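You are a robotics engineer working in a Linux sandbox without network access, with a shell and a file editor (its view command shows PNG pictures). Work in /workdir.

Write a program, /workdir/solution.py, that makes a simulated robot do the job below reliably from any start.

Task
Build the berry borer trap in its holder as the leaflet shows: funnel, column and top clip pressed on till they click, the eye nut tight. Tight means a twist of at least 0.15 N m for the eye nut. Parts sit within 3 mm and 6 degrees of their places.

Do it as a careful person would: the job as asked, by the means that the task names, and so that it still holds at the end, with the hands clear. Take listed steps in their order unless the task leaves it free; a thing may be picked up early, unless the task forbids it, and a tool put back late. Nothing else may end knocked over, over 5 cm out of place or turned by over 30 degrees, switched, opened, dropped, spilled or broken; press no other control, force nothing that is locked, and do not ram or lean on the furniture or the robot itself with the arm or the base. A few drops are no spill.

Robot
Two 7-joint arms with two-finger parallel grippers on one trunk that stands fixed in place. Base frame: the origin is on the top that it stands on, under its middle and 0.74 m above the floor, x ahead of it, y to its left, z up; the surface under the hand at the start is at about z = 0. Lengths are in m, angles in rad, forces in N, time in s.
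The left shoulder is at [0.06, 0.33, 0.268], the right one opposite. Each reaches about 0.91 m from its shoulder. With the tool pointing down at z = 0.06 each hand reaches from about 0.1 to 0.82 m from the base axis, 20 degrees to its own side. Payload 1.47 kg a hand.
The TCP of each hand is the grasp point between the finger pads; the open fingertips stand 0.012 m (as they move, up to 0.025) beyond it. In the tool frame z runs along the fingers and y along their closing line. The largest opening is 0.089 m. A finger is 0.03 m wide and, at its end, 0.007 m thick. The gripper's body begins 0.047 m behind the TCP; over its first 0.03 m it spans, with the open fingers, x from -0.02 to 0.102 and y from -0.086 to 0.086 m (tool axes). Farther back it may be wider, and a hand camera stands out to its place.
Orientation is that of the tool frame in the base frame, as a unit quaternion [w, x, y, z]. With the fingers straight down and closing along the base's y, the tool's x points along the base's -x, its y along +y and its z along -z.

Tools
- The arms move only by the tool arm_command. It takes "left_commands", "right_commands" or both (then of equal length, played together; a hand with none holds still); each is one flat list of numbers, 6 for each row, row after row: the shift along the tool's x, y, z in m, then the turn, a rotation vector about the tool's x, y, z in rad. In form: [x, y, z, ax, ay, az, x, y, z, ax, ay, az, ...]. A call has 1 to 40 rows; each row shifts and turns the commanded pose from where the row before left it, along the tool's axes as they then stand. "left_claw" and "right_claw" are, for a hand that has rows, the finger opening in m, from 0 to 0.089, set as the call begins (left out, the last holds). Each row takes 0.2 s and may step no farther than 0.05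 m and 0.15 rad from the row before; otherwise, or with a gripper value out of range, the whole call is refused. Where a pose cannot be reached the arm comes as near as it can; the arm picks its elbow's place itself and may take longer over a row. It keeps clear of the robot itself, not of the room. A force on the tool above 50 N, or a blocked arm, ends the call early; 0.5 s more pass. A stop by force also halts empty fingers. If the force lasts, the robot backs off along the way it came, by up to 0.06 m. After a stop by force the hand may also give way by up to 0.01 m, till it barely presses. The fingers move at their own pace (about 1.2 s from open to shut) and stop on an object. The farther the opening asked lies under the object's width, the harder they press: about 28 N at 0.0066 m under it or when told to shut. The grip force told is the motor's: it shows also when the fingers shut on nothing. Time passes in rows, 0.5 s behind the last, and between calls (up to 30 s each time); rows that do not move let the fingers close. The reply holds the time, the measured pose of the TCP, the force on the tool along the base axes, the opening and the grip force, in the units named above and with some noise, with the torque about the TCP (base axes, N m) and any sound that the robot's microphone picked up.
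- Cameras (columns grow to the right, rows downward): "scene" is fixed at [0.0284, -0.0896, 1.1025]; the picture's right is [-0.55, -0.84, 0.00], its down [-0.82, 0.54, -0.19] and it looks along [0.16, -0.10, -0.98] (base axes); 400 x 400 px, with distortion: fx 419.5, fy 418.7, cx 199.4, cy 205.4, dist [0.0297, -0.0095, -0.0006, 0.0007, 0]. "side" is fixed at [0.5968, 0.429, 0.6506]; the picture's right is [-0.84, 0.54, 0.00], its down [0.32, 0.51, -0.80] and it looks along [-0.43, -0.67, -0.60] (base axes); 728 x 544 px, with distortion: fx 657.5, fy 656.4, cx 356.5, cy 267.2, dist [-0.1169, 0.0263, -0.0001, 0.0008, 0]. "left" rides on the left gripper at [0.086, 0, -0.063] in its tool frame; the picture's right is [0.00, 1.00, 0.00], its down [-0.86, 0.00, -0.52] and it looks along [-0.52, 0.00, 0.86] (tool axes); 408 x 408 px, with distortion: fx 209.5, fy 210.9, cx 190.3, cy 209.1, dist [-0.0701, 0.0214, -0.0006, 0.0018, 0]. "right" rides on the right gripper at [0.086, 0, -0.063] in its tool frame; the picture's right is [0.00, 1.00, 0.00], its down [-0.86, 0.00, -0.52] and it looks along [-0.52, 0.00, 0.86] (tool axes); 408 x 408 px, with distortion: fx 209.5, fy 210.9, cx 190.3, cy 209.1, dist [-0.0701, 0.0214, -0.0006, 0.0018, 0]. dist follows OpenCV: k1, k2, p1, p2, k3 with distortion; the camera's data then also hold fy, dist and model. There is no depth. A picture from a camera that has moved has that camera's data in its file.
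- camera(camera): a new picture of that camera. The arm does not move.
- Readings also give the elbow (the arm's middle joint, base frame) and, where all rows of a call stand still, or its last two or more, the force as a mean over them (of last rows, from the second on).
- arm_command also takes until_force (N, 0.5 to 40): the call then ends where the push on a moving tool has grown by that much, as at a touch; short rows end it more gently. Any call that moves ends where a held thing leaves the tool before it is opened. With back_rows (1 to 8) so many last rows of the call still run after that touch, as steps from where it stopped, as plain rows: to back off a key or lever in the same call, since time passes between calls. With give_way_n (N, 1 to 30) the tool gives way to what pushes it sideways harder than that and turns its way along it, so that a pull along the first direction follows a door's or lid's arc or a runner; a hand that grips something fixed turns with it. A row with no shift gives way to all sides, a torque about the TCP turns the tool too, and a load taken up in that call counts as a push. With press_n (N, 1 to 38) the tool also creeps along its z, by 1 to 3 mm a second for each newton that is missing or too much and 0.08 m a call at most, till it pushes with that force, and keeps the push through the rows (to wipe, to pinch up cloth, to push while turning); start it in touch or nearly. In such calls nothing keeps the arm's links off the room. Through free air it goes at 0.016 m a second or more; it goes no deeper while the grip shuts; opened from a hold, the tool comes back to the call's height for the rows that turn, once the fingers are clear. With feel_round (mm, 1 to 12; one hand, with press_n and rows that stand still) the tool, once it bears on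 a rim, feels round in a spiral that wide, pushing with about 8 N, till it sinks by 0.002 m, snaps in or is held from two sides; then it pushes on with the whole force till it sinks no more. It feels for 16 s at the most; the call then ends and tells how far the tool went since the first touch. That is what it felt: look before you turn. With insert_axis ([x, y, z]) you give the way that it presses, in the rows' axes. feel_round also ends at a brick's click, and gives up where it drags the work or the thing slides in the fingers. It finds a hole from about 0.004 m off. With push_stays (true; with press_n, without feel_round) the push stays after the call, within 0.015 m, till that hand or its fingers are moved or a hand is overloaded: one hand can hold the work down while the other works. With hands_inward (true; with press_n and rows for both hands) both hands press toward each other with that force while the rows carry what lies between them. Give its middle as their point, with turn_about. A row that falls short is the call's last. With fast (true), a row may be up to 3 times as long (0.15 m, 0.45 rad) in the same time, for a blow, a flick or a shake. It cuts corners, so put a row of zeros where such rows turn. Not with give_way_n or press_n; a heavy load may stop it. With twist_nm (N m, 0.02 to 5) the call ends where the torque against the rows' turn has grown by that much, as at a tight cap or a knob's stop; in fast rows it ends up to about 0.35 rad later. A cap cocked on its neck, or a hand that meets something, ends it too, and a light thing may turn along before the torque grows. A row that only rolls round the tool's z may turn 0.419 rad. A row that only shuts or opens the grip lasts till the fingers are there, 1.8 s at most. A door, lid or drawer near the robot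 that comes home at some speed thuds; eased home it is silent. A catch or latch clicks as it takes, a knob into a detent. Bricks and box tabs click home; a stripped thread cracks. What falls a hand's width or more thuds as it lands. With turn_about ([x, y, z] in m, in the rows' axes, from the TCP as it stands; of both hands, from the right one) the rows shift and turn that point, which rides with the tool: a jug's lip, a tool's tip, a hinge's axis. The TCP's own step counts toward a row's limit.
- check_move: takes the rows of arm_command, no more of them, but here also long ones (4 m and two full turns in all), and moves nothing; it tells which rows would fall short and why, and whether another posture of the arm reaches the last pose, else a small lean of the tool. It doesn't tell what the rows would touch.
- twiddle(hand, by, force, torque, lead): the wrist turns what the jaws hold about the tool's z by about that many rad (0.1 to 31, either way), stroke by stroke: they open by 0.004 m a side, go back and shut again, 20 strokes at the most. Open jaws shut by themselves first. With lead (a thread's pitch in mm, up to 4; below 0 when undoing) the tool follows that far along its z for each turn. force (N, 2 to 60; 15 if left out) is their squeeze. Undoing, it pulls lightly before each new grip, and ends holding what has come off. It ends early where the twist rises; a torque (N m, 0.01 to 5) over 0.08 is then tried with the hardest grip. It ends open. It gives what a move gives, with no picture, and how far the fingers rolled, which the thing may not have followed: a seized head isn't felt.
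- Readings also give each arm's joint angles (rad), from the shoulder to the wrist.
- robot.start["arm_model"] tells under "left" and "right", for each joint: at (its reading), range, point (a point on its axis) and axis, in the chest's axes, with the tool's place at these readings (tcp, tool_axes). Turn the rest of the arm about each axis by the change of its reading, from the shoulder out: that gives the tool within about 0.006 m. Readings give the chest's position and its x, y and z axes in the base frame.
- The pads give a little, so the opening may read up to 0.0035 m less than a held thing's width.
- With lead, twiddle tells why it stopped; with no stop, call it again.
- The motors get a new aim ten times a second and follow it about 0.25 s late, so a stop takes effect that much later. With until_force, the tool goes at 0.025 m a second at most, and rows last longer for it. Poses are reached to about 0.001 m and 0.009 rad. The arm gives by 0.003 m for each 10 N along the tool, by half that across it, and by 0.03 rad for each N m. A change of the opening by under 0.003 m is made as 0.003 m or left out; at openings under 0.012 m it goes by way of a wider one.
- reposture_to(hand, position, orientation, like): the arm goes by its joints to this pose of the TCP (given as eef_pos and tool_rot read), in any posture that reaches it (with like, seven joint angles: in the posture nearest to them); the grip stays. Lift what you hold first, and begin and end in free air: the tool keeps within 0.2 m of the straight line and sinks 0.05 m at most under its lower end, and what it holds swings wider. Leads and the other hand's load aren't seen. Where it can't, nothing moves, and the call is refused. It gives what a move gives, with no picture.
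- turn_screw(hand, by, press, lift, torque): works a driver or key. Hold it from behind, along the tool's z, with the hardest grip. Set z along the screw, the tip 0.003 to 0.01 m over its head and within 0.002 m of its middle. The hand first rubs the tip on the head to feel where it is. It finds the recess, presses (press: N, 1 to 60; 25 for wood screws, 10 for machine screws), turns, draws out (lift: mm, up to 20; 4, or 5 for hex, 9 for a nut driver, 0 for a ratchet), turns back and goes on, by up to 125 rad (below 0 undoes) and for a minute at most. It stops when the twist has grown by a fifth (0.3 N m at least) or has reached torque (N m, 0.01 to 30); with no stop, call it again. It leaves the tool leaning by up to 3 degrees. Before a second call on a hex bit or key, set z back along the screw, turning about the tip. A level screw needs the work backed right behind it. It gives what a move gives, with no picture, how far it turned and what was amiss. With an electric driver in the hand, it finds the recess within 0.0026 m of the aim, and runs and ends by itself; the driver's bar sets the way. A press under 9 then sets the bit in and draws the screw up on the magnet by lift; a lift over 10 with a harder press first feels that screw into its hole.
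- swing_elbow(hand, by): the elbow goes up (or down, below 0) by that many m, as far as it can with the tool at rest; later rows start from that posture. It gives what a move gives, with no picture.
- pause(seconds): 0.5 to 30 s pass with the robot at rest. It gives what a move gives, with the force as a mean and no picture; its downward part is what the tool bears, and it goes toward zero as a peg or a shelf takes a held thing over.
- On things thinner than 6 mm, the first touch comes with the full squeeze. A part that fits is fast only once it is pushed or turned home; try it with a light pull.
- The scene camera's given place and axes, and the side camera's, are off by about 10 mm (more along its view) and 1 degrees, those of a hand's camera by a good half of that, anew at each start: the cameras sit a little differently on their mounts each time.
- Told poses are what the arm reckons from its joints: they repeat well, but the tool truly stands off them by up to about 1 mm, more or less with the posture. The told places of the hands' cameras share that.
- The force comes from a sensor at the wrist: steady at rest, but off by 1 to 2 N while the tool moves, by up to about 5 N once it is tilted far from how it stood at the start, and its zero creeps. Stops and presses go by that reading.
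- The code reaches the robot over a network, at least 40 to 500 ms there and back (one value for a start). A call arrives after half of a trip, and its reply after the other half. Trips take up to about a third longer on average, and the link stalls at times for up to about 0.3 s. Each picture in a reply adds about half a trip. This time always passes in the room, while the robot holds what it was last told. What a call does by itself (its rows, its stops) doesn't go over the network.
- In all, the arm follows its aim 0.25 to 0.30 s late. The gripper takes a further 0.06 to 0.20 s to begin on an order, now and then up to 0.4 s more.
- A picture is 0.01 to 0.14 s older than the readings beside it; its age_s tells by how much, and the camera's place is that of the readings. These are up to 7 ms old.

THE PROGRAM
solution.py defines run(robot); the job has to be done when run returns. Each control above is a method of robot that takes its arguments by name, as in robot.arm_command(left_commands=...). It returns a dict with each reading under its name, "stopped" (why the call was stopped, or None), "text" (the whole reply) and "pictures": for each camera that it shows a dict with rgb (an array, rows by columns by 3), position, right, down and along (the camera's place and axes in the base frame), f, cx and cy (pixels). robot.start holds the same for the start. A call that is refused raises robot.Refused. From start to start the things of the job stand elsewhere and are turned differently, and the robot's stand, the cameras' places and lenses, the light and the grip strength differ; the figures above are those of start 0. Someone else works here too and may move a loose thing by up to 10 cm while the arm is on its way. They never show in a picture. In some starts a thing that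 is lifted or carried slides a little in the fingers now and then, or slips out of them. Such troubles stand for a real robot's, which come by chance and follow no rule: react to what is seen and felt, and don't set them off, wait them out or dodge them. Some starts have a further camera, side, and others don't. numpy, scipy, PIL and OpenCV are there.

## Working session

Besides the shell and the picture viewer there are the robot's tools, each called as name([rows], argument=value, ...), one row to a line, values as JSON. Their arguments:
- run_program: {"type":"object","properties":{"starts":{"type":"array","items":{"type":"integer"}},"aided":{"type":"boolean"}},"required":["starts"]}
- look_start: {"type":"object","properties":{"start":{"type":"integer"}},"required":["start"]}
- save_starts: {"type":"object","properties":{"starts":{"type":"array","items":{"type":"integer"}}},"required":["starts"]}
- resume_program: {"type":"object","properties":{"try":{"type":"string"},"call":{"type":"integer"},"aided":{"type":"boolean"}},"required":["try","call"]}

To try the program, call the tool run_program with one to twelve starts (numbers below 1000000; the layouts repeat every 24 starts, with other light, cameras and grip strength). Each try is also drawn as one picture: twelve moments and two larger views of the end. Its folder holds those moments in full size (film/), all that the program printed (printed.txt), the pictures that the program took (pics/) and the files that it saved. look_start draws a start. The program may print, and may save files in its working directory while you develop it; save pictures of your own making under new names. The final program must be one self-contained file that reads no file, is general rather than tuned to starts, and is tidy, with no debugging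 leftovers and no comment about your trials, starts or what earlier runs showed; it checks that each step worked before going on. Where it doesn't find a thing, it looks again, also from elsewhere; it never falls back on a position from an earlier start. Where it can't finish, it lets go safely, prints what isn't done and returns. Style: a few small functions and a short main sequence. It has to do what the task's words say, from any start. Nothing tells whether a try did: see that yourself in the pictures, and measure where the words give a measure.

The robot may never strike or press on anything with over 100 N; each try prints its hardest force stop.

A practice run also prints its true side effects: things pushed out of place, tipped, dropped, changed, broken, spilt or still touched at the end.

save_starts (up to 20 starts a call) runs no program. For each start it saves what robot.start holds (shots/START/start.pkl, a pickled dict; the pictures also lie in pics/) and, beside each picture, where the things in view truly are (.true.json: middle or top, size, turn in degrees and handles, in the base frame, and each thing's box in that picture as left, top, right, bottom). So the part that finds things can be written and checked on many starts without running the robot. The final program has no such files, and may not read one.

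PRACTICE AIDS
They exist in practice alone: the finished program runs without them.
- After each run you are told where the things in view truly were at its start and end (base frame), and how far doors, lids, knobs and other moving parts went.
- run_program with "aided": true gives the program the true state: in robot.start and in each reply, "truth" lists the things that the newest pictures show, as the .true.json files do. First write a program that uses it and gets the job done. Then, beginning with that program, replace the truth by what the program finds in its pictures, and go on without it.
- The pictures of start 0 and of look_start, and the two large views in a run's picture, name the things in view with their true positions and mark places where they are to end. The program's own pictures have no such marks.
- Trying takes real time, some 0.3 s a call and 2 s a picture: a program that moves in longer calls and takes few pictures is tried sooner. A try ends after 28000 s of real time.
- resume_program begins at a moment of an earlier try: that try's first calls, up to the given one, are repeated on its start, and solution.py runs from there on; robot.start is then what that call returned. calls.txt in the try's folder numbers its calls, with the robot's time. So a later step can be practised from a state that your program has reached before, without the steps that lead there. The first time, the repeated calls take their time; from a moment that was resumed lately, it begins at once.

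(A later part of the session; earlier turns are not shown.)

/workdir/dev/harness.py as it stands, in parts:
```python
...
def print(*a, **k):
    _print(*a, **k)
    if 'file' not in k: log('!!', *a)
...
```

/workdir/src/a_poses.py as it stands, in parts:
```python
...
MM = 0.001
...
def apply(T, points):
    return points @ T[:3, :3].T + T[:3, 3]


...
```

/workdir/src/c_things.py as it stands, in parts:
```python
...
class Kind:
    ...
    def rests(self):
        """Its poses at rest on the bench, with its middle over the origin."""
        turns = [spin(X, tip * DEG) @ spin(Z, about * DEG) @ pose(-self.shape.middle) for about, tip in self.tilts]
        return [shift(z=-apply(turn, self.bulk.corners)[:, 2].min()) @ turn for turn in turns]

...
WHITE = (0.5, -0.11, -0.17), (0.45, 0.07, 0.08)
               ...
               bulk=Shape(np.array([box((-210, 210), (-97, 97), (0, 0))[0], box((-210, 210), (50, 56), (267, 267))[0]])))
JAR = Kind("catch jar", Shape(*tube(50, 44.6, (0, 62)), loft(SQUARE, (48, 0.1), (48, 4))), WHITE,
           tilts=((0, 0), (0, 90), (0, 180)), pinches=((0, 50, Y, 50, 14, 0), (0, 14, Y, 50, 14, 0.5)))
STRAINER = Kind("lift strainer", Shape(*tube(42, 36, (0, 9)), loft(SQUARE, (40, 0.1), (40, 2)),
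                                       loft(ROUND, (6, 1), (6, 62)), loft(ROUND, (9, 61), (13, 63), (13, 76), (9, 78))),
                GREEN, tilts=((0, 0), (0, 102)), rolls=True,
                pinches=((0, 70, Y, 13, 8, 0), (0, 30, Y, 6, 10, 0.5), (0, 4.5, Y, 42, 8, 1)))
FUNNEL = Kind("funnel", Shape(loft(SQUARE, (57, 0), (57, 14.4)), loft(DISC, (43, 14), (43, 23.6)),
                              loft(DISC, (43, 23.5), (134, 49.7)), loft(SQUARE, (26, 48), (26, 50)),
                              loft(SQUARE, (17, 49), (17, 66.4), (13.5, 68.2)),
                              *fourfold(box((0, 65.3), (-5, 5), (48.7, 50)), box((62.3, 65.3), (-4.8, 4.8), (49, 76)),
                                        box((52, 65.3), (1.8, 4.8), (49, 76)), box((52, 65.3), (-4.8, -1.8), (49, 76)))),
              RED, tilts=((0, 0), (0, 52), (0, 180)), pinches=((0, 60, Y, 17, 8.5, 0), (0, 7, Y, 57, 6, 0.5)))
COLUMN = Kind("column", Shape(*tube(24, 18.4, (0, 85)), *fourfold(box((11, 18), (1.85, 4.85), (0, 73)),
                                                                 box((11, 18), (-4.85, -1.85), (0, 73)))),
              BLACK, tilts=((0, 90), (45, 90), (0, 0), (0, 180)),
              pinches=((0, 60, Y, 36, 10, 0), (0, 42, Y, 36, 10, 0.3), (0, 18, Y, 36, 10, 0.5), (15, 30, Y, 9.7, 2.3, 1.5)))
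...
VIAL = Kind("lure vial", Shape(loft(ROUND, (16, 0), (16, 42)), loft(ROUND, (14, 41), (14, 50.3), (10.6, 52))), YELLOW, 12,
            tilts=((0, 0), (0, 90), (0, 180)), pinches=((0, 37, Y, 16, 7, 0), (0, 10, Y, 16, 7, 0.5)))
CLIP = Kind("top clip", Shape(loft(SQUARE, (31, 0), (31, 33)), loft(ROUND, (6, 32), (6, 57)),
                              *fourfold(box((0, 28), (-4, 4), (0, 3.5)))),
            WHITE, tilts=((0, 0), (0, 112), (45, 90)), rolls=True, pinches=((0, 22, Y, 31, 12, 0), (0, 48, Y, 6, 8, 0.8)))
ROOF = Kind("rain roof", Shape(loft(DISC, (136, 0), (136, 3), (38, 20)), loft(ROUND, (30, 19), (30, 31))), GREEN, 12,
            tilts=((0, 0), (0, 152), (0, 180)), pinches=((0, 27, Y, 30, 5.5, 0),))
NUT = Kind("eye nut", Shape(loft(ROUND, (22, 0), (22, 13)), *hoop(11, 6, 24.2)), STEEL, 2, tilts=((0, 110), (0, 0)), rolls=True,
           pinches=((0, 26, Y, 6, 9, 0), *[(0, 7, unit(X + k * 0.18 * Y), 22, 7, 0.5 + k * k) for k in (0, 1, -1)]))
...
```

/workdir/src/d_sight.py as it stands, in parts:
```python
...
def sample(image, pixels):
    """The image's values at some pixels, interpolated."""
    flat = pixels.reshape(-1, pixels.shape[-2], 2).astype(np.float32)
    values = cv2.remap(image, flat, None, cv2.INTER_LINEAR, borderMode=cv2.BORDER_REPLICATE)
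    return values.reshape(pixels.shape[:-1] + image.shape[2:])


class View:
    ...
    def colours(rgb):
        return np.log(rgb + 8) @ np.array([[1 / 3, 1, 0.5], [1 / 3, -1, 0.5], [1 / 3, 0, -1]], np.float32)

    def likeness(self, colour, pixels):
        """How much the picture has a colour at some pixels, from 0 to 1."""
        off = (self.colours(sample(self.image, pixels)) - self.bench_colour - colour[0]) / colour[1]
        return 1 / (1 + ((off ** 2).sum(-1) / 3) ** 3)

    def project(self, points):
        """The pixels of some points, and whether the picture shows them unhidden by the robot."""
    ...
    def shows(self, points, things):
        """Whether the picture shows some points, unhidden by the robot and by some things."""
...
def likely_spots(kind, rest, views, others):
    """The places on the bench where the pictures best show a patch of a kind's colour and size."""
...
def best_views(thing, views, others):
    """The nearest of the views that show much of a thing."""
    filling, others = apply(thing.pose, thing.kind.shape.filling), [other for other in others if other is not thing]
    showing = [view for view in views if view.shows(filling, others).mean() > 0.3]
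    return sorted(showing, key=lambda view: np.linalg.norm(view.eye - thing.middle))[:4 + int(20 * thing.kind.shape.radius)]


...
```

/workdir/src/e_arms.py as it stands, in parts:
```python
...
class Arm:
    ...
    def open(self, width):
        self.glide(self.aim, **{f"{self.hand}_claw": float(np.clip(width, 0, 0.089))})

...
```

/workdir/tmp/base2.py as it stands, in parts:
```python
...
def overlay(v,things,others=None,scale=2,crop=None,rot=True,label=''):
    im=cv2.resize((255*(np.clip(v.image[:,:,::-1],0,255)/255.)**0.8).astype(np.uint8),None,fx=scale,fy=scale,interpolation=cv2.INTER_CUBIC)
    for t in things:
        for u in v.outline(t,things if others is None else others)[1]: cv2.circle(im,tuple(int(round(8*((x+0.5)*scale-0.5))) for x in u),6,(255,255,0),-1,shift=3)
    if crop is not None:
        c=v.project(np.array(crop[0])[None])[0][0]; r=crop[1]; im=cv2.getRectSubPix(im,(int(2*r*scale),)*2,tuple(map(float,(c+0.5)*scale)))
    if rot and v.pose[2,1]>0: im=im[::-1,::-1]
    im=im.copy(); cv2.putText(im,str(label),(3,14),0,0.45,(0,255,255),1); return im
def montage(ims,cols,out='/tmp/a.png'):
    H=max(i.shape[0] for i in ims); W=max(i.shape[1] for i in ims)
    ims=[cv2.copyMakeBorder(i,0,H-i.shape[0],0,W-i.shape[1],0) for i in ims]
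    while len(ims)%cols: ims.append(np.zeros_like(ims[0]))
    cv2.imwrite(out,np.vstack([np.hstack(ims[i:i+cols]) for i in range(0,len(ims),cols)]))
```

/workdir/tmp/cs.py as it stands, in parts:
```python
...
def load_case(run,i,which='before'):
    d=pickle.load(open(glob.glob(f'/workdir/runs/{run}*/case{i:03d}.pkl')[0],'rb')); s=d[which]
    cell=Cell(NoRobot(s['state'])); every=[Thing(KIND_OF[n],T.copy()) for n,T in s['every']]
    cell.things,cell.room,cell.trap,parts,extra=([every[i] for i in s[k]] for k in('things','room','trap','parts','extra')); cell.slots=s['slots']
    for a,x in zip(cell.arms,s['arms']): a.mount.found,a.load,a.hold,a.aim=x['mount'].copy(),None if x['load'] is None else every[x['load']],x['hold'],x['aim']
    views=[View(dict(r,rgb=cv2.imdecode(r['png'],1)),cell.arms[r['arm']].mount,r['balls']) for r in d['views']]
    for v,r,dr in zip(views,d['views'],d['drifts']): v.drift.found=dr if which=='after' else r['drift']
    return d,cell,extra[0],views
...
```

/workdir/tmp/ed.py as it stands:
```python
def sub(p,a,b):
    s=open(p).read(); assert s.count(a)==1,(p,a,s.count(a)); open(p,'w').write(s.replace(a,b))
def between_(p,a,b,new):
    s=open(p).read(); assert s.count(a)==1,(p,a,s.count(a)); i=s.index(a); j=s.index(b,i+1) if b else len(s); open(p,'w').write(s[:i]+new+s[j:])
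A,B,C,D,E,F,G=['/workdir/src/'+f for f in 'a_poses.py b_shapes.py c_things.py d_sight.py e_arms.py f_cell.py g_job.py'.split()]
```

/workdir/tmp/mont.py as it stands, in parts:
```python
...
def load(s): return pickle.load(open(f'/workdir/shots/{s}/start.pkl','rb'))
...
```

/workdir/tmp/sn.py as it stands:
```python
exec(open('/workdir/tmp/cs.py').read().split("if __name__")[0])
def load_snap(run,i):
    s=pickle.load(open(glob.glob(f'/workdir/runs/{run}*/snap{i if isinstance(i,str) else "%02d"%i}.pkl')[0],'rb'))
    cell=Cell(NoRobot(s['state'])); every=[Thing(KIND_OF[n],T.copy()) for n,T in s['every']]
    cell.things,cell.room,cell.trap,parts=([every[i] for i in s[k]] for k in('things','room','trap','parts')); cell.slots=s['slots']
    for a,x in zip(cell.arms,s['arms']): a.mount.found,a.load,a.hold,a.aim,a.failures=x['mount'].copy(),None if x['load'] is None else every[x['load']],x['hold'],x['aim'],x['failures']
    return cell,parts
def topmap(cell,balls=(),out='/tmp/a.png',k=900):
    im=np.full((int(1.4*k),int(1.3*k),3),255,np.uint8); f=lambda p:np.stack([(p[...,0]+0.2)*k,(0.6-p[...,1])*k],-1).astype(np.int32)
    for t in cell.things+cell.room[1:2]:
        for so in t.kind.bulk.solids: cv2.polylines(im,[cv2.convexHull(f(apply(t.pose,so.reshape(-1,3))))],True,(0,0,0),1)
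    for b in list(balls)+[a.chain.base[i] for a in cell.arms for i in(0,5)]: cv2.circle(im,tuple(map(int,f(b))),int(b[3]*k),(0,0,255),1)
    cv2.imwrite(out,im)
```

```bash
cd /workdir && export OMP_NUM_THREADS=1 OPENBLAS_NUM_THREADS=1 && cat > tmp/fc.py <<'E'
# fc.py RUN : list cases ; fc.py RUN i x y z [r] : show all views of case i round a point (mm)
exec(open('/workdir/tmp/sn.py').read())
if len(sys.argv)==2:
    out=[]
    for f in sorted(glob.glob(f'runs/{sys.argv[1]}/case*.pkl')):
        d=pickle.load(open(f,'rb'))
        if d['kind']=='find' or not d['result']: out.append(f"{int(f[-7:-4])} {d['kind']} {d['after']['every'][d['after']['extra'][0]][0]} {len(d['views'])}")
    print('; '.join(out))
else:
    d,cell,part,views=load_case(sys.argv[1],int(sys.argv[2]),'after'); p=np.array(list(map(float,sys.argv[3:6])))*MM; R=float(sys.argv[6])*MM if len(sys.argv)>6 else .07
    ims=[]
    for i,v in enumerate(views):
        if v.project(p[None])[1][0]:
            r=R*210/np.linalg.norm(v.eye-p); ims.append(cv2.resize(overlay(v,[],scale=160/r,crop=(p,r),label=i),(320,320)))
    montage(ims[:5],5,sys.argv[7] if len(sys.argv)>7 else '/tmp/a.png')
E
for s in 5 107 111 106; do python3 tmp/fc.py 029_start$s; done; sed -n '/^139 /,/^147 /p' runs/029_start5/trace.txt | cut -c1-250
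```

```text
0 survey holder 12; 8 seated lift strainer 2; 37 seated lure vial 2; 38 seated lure vial 3; 39 seated lure vial 4; 40 find lure vial 10; 41 find lure vial 15; 42 find lure vial 15; 43 find lure vial 15; 44 find lure vial 13
0 survey holder 12; 26 find vane 15; 27 find vane 15; 28 find vane 15; 29 find vane 15; 30 find vane 2
0 survey holder 12; 8 find lift strainer 15; 9 find lift strainer 8; 12 find funnel 2
0 survey holder 14; 1 find holder 10; 49 find eye nut 2; 50 find eye nut 2; 51 find eye nut 2; 52 find eye nut 2; 53 find eye nut 2; 54 find eye nut 2; 55 find eye nut 2; 56 find eye nut 2; 57 find eye nut 2
139 arm_co R press_home>bring_a_hand>open {'right_claw': 0.01} t287 p[298.6, -252.6, 245.8] w10.0 F[0.0, 0.1, 0.0] 
140 arm_co R press_home>touch {'until_force': 4, 'rows': '22:[-0.2, -0.1, 32.0][-0.0, 0.1, 0.1]'} t292 p[298.5, -252.8, 221.6] w10.0 F[0.0, 0.0, 1.0] stopped in row 20 (right hand): FORCE
141 arm_co R press_home {'press_n': 38, 'rows': '12:[0.0, 0.0, 0.0][0.0, 0.0, 0.0]'} t296 p[303.3, -251.4, 220.0] w10.5 F[-5.6, -1.6, 37.6] heard: snap
142 arm_co R press_home>move {'rows': '2:[0.5, -0.0, -49.2][-0.1, 0.1, 0.2]'} t297 p[298.7, -253.9, 229.2] w9.2 F[-0.1, -0.4, -0.8] stopped in row 2 (right hand): the held thing left the tool; the commanded pose is now the measured one
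!! the right hand did not get there (stopped in row 2 (right hand): the held thing left the tool; the commanded pose is now the measured one)
143 arm_co R back_off {'until_force': 10, 'rows': '13:[0.4, 0.3, -60.0][0.0, 0.0, 0.0]'} t300 p[298.9, -253.1, 288.6] w9.2 F[0.1, -0.4, -0.1] 
144 camera L check_seat>look  
145 camera R check_seat>look  
   CASE 17 seated column: True ratings [0.22] moved [-0.4, -0.1, -1.7] turned [0.3, -0.1, -0.2] cpu 0.3
== STEP 4 vane after call 145 clock 300 cpu 39
146 repost R pick>go  t304 p[286.9, -488.4, 139.2] w9.2 F[0.3, 0.0, -0.2] 
147 arm_co R pick>open {'right_claw': 0.017} t306 p[287.2, -488.2, 139.3] w17.3 F[0.3, 0.0, -0.1] 
```

```bash
cd /workdir && export OMP_NUM_THREADS=1 OPENBLAS_NUM_THREADS=1 && python3 tmp/fc.py 029_start5 39 298 -253 190 50 /tmp/1.png; python3 tmp/fc.py 029_start107 26 413 -370 40 90 /tmp/2.png;  python3 tmp/fc.py 029_start107 30 413 -370 40 90 /tmp/3.png; python3 tmp/fc.py 029_start111 8 268 -190 70 70 /tmp/4.png; python3 tmp/fc.py 029_start106 49 418 -46 8 120 /tmp/5.png; python3 -c "
import cv2,numpy as np
cv2.imwrite('/tmp/a.png',np.vstack([cv2.imread(f'/tmp/{i}.png') for i in range(1,6)]))"
```

```text
(no output)
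```

View /tmp/a.png

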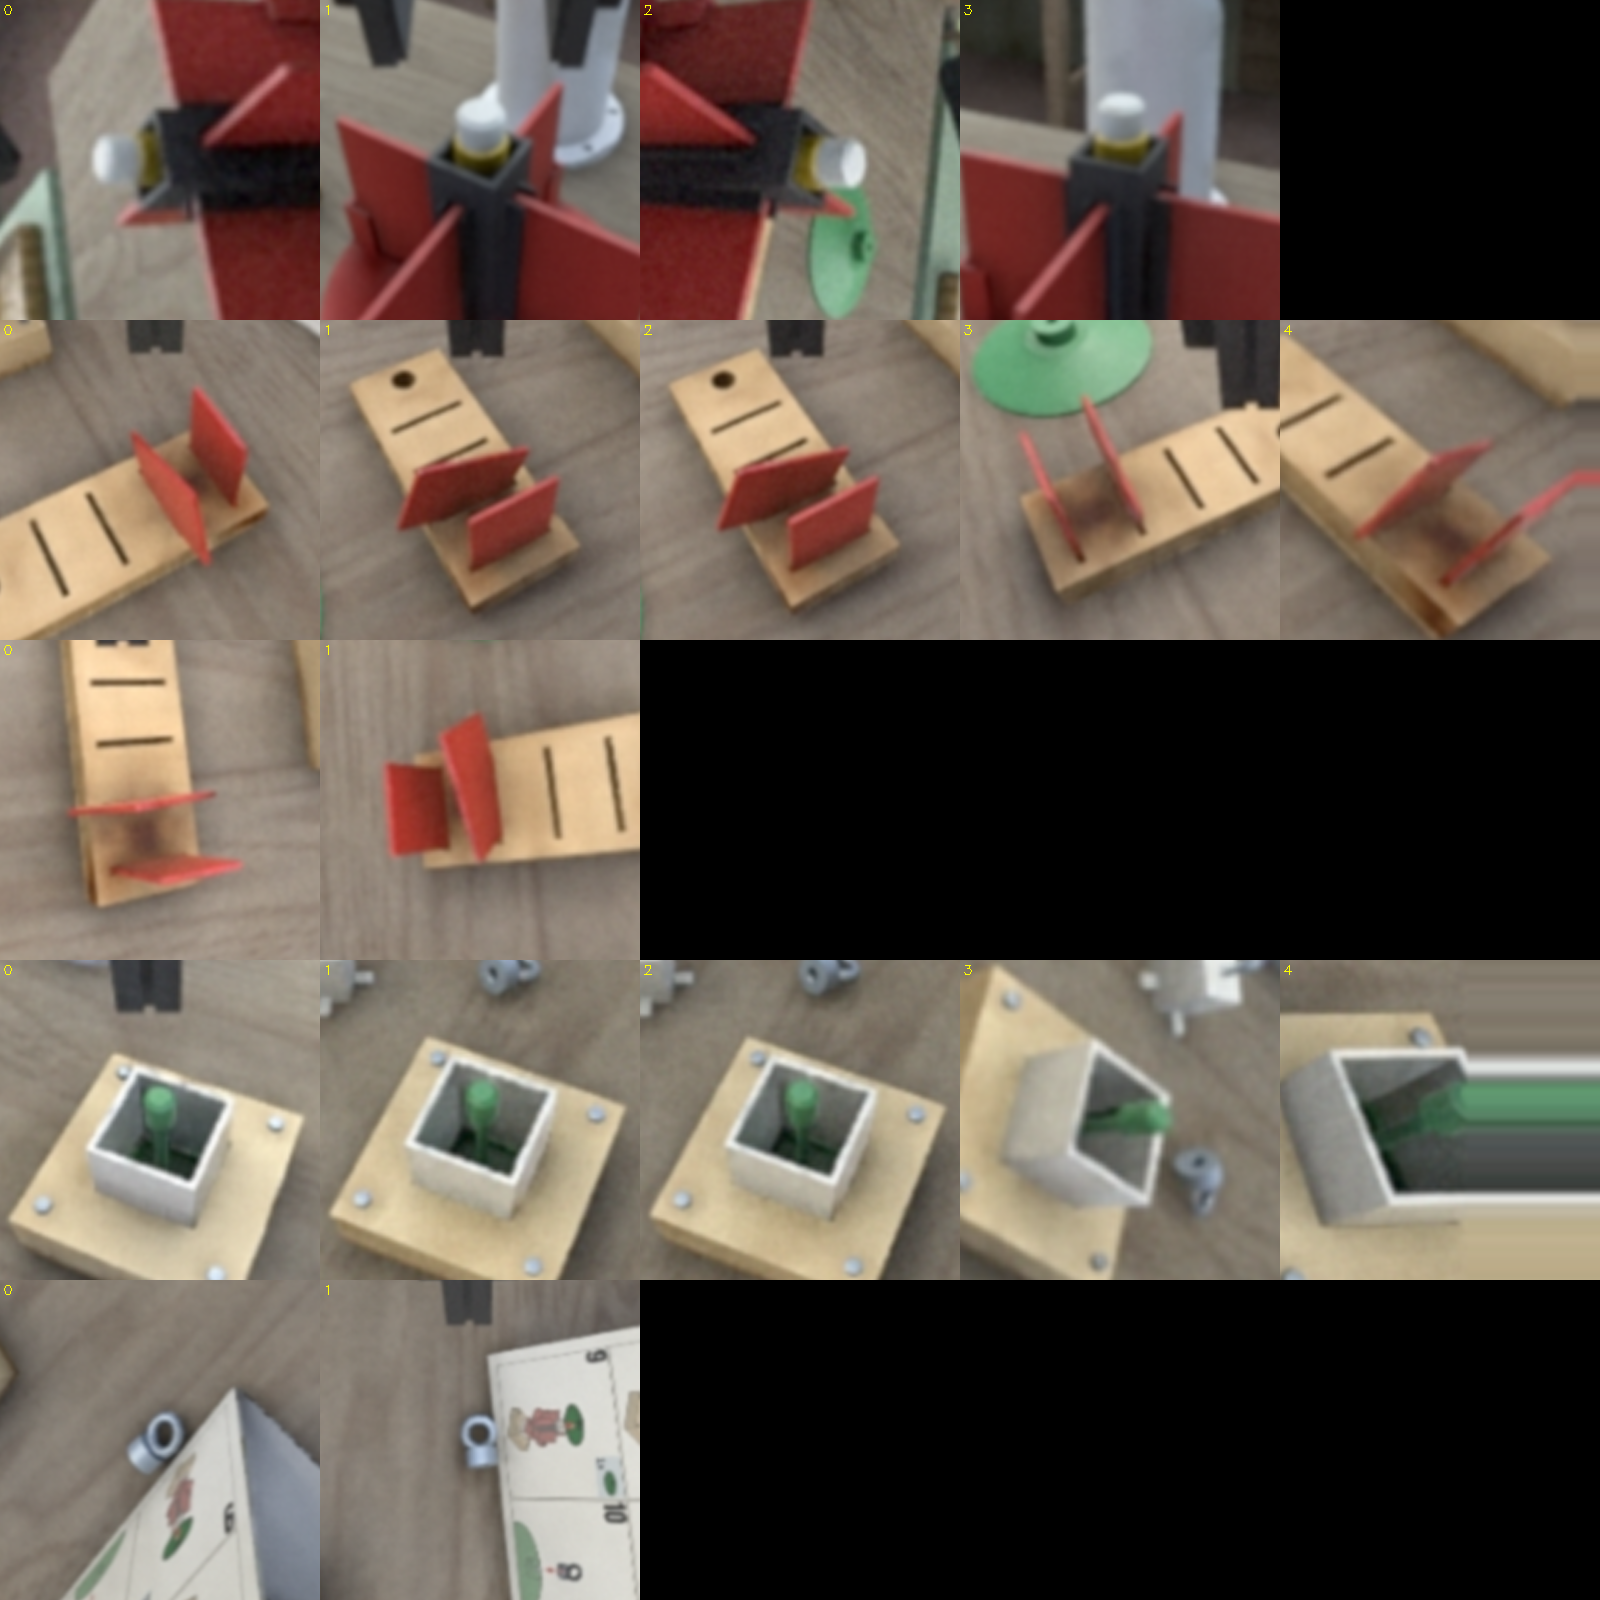

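```bash
cd /workdir && export OMP_NUM_THREADS=1 OPENBLAS_NUM_THREADS=1 && cp -r src old/src_029 && cat > tmp/e.py <<'E'
exec(open('/workdir/tmp/ed.py').read())
sub(C,'(48, 0.1)','(48, 0)'); sub(C,'(40, 0.1)','(40, 0)')
E
python3 tmp/e.py; cat > tmp/t.py <<'E'
exec(open('/workdir/tmp/sn.py').read())
order=[FUNNEL, ROOF, JAR, COLUMN, CLIP, STRAINER, VIAL, NUT]
err={k:[] for k in order}
for f in sorted(glob.glob('runs/02[69]*/case000.pkl')):
    d,cell,holder,views=load_case(f.split('/')[1],0,'after')
    for i,k in enumerate(order):
        t=next(t for t in cell.things if t.kind is k); others=[o for o in cell.things if o.kind not in order[i:]]
        s=likely_spots(k,k.rests[0],views[:12],others); e=np.linalg.norm((s-t.middle)[:,:2],axis=1)
        err[k].append(f"{e.argmin()}:{e.min()*1e3:.0f}")
for k in order: print(k.name,f"span {5+450*k.shape.radius:.0f}",*err[k])
E
python3 tmp/t.py; grep -h -B12 "left the tool" runs/0*/trace.txt | grep -E "grasp>open|left the tool" | grep -v press_home | sed -E 's/ \{.*\} t/ t/; s/ p\[.*//' | paste -sd' ' | cut -c1-1500
```

```text
funnel span 51 0:4 0:8 0:9 0:6 0:6 0:11 0:15 0:6 0:11 0:8 0:5 0:14 0:15 0:13 0:5 0:12 0:3 0:6
rain roof span 49 0:20 0:9 0:16 0:12 0:11 0:12 0:6 0:17 0:13 0:10 0:13 0:16 0:4 0:9 0:17 0:19 0:17 0:15
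catch jar span 26 0:17 5:21 3:12 0:7 4:18 2:12 4:14 1:12 5:20 3:12 3:15 2:17 2:7 2:18 2:11 3:20 1:8 5:19
column span 27 0:6 0:11 0:5 0:6 0:6 0:6 0:7 0:12 0:5 0:6 0:8 0:5 0:3 0:5 0:2 0:7 0:1 0:9
top clip span 27 0:2 0:2 0:4 0:3 1:5 0:3 0:2 0:3 0:3 0:2 2:13 0:3 1:1 0:3 0:4 0:2 0:3 1:5
lift strainer span 27 0:3 0:15 0:6 0:12 0:3 0:12 0:3 0:8 0:3 0:5 0:10 1:13 0:7 0:4 0:5 0:1 0:17 0:3
lure vial span 18 0:7 0:4 0:5 0:6 0:4 0:5 0:1 0:4 0:11 0:9 0:3 1:4 0:6 0:6 0:5 0:4 0:8 0:3
eye nut span 17 0:8 0:6 0:7 0:1 0:10 0:3 0:5 0:4 0:4 0:7 0:7 0:12 0:3 0:5 0:9 0:7 0:6 0:10
78 arm_co R pick>grasp>open t151 80 repost R present>go  t154 !! the right hand did not get there (stopped in row 2 (right hand): the held thing left the tool; the commanded pose is now the measured one) 381 arm_co L present>hand_over>grasp>open t791 385 repost L present>go  t800 205 arm_co R pick>grasp>open t381 206 arm_co R pick t383 !! the left hand did not get there (stopped in row 2 (left hand): the held thing left the tool; the commanded pose is now the measured one) 79 arm_co L lower>touch t153 137 arm_co L pick>grasp>open t287 140 repost L present>go  t292 !! the left hand did not get there (stopped in row 2 (left hand): the held thing left the tool; the commanded pose is now the measured one) !! the right hand did not get there (stopped in row 2 (right hand): the held thing left the tool; the commanded pose is now the measured one)
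```

```bash
cd /workdir && export OMP_NUM_THREADS=1 OPENBLAS_NUM_THREADS=1 && cat > tmp/t.py <<'E'
exec(open('/workdir/tmp/sn.py').read())
order=[FUNNEL, ROOF, JAR, COLUMN, CLIP, STRAINER, VIAL, NUT]
ims=[]
for r in ['029_start6','026_start1','029_start108']:
    d,cell,holder,views=load_case(r,0,'after')
    t=next(t for t in cell.things if t.kind is JAR); others=[o for o in cell.things if o.kind not in order[2:]]
    print((likely_spots(JAR,JAR.rests[0],views[:12],others)[:,:2]*1e3).round().tolist(),t.middle)
    for v in best_views(t,views,others)[1:4:2]:
        px=np.mgrid[:408,:408][::-1].transpose(1,2,0)
        L=v.likeness(WHITE,px); m=cv2.resize((v.robot_depth<9).astype(np.uint8),(408,408))
        ims+=[v.image[:,:,::-1].astype(np.uint8),np.dstack([L*255,L*255,np.maximum(L*255,m*100)]).astype(np.uint8)]
montage(ims,4)
# colour statistics of every kind in all good cases
S={}
for f in sorted(glob.glob('runs/029*/case*.pkl')):
    d=pickle.load(open(f,'rb'))
    if not d['result']: continue
    d,cell,part,views=load_case(f.split('/')[1],int(f[-7:-4]),'after')
    for v in views:
        p=apply(part.pose,part.kind.shape.filling); p=p[v.shows(p,[o for o in cell.things if o is not part])]
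        if len(p)>3: px=v.project(p)[0]; S.setdefault((part.name,d['kind']),[]).append((v.colours(sample(v.image,px))-v.bench_colour,v.likeness(part.kind.colour,px).mean(),d['ratings'][-1]))
for k in sorted(S):
    c=np.vstack([s[0] for s in S[k]]); print(k,np.percentile(c,[10,50,90],axis=0).T.round(2).tolist(),'like',np.percentile([s[1] for s in S[k]],[10,50]).round(2),'rating',np.percentile([s[2] for s in S[k]],[0,50]).round(2))
E
python3 tmp/t.py
```

```text
[[107.0, -101.0], [502.0, -204.0], [564.0, 73.0], [107.0, -322.0], [103.0, 299.0], [201.0, -256.0]] [ 0.1827 -0.2507  0.0311]
[[263.0, -148.0], [531.0, 69.0], [112.0, -322.0], [84.0, 285.0], [521.0, 158.0], [183.0, 31.0]] [0.1769 0.0109 0.0312]
[[465.0, -199.0], [107.0, -322.0], [258.0, -383.0], [103.0, 304.0], [418.0, 12.0], [493.0, -58.0]] [ 0.2524 -0.3984  0.0312]
('catch jar', 'again') [[-0.31, 0.27, 0.6], [-0.12, -0.09, -0.07], [-0.21, -0.16, -0.1]] like [0.76 0.82] rating [0.49 0.7 ]
('catch jar', 'load') [[-0.14, 0.37, 0.56], [-0.12, -0.09, -0.06], [-0.22, -0.16, -0.07]] like [0.68 0.84] rating [0.51 0.57]
('catch jar', 'seated') [[-0.15, 0.37, 0.62], [-0.11, -0.08, -0.05], [-0.19, -0.14, -0.06]] like [0.69 0.79] rating [0.47 0.6 ]
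('column', 'again') [[-0.76, -0.42, -0.08], [-0.13, -0.1, -0.08], [-0.25, -0.19, -0.15]] like [0.55 0.95] rating [0.23 0.48]
('column', 'load') [[-1.73, -1.16, -0.75], [-0.16, -0.09, 0.0], [-0.3, -0.2, -0.11]] like [0.11 0.32] rating [0.23 0.32]
('column', 'seated') [[-1.51, -1.04, -0.6], [-0.13, 0.02, 0.27], [-0.27, -0.16, -0.0]] like [0.15 0.21] rating [0.19 0.28]
('eye nut', 'again') [[-0.15, 0.21, 0.52], [-0.23, -0.18, -0.15], [-0.39, -0.32, -0.26]] like [0.73 0.91] rating [0.4  0.48]
('eye nut', 'load') [[-0.92, -0.19, 0.18], [-0.28, -0.2, -0.15], [-0.39, -0.3, -0.22]] like [0.31 0.64] rating [0.22 0.36]
('eye nut', 'seated') [[-0.24, 0.18, 0.5], [-0.33, -0.22, -0.18], [-0.39, -0.32, -0.27]] like [0.57 0.75] rating [0.33 0.41]
('funnel', 'again') [[-0.94, -0.49, -0.07], [0.63, 0.88, 1.13], [0.21, 0.33, 0.49]] like [0.76 0.86] rating [0.53 0.57]
('funnel', 'load') [[-1.1, -0.62, -0.1], [0.4, 0.76, 1.1], [0.05, 0.31, 0.52]] like [0.59 0.71] rating [0.52 0.56]
('funnel', 'seated') [[-0.91, -0.43, -0.0], [0.51, 0.84, 1.14], [0.12, 0.31, 0.52]] like [0.66 0.82] rating [0.55 0.6 ]
('lift strainer', 'again') [[-0.79, -0.4, -0.03], [-0.71, -0.56, -0.4], [-0.1, -0.05, 0.02]] like [0.85 0.92] rating [0.49 0.54]
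('lift strainer', 'load') [[-1.11, -0.45, -0.01], [-0.7, -0.55, -0.36], [-0.14, -0.06, 0.04]] like [0.74 0.8 ] rating [0.41 0.45]
('lift strainer', 'seated') [[-1.38, -0.57, -0.13], [-0.63, -0.51, -0.28], [-0.14, -0.07, -0.01]] like [0.42 0.87] rating [0.2 0.3]
('lure vial', 'again') [[-0.35, 0.08, 0.76], [-0.1, 0.06, 0.13], [-0.18, 0.53, 1.18]] like [0.3  0.38] rating [0.32 0.39]
('lure vial', 'load') [[-0.83, -0.22, 0.05], [-0.09, 0.09, 0.14], [-0.15, 0.94, 1.2]] like [0.27 0.52] rating [0.24 0.34]
('lure vial', 'seated') [[-0.69, 0.39, 0.79], [-0.11, -0.08, 0.1], [-0.2, -0.12, 0.99]] like [0.16 0.23] rating [0.18 0.22]
('rain roof', 'again') [[-0.33, -0.07, 0.18], [-0.71, -0.64, -0.46], [-0.11, -0.08, -0.04]] like [0.95 0.98] rating [0.61 0.66]
('rain roof', 'load') [[-0.74, -0.07, 0.21], [-0.7, -0.54, -0.31], [-0.18, -0.11, -0.05]] like [0.74 0.84] rating [0.61 0.68]
('rain roof', 'seated') [[-0.21, 0.02, 0.19], [-0.68, -0.59, -0.43], [-0.12, -0.08, -0.04]] like [0.9  0.98] rating [0.69 0.7 ]
('top clip', 'again') [[0.15, 0.63, 0.78], [-0.13, -0.1, -0.08], [-0.23, -0.18, -0.13]] like [0.91 0.94] rating [0.47 0.51]
('top clip', 'load') [[-0.19, 0.36, 0.54], [-0.14, -0.11, -0.08], [-0.24, -0.19, -0.1]] like [0.27 0.87] rating [0.32 0.39]
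('top clip', 'seated') [[0.31, 0.6, 0.81], [-0.14, -0.11, -0.07], [-0.24, -0.19, -0.11]] like [0.85 0.93] rating [0.51 0.53]
('vane', 'again') [[-0.53, -0.18, -0.02], [0.51, 0.72, 0.85], [0.19, 0.32, 0.52]] like [0.76 0.93] rating [0.4  0.52]
('vane', 'load') [[-0.98, -0.56, -0.33], [0.34, 0.83, 1.02], [0.07, 0.35, 0.51]] like [0.64 0.84] rating [0.27 0.56]
('vane', 'seated') [[-0.92, -0.47, -0.08], [0.52, 0.83, 1.11], [0.15, 0.31, 0.52]] like [0.52 0.87] rating [0.36 0.52]
```

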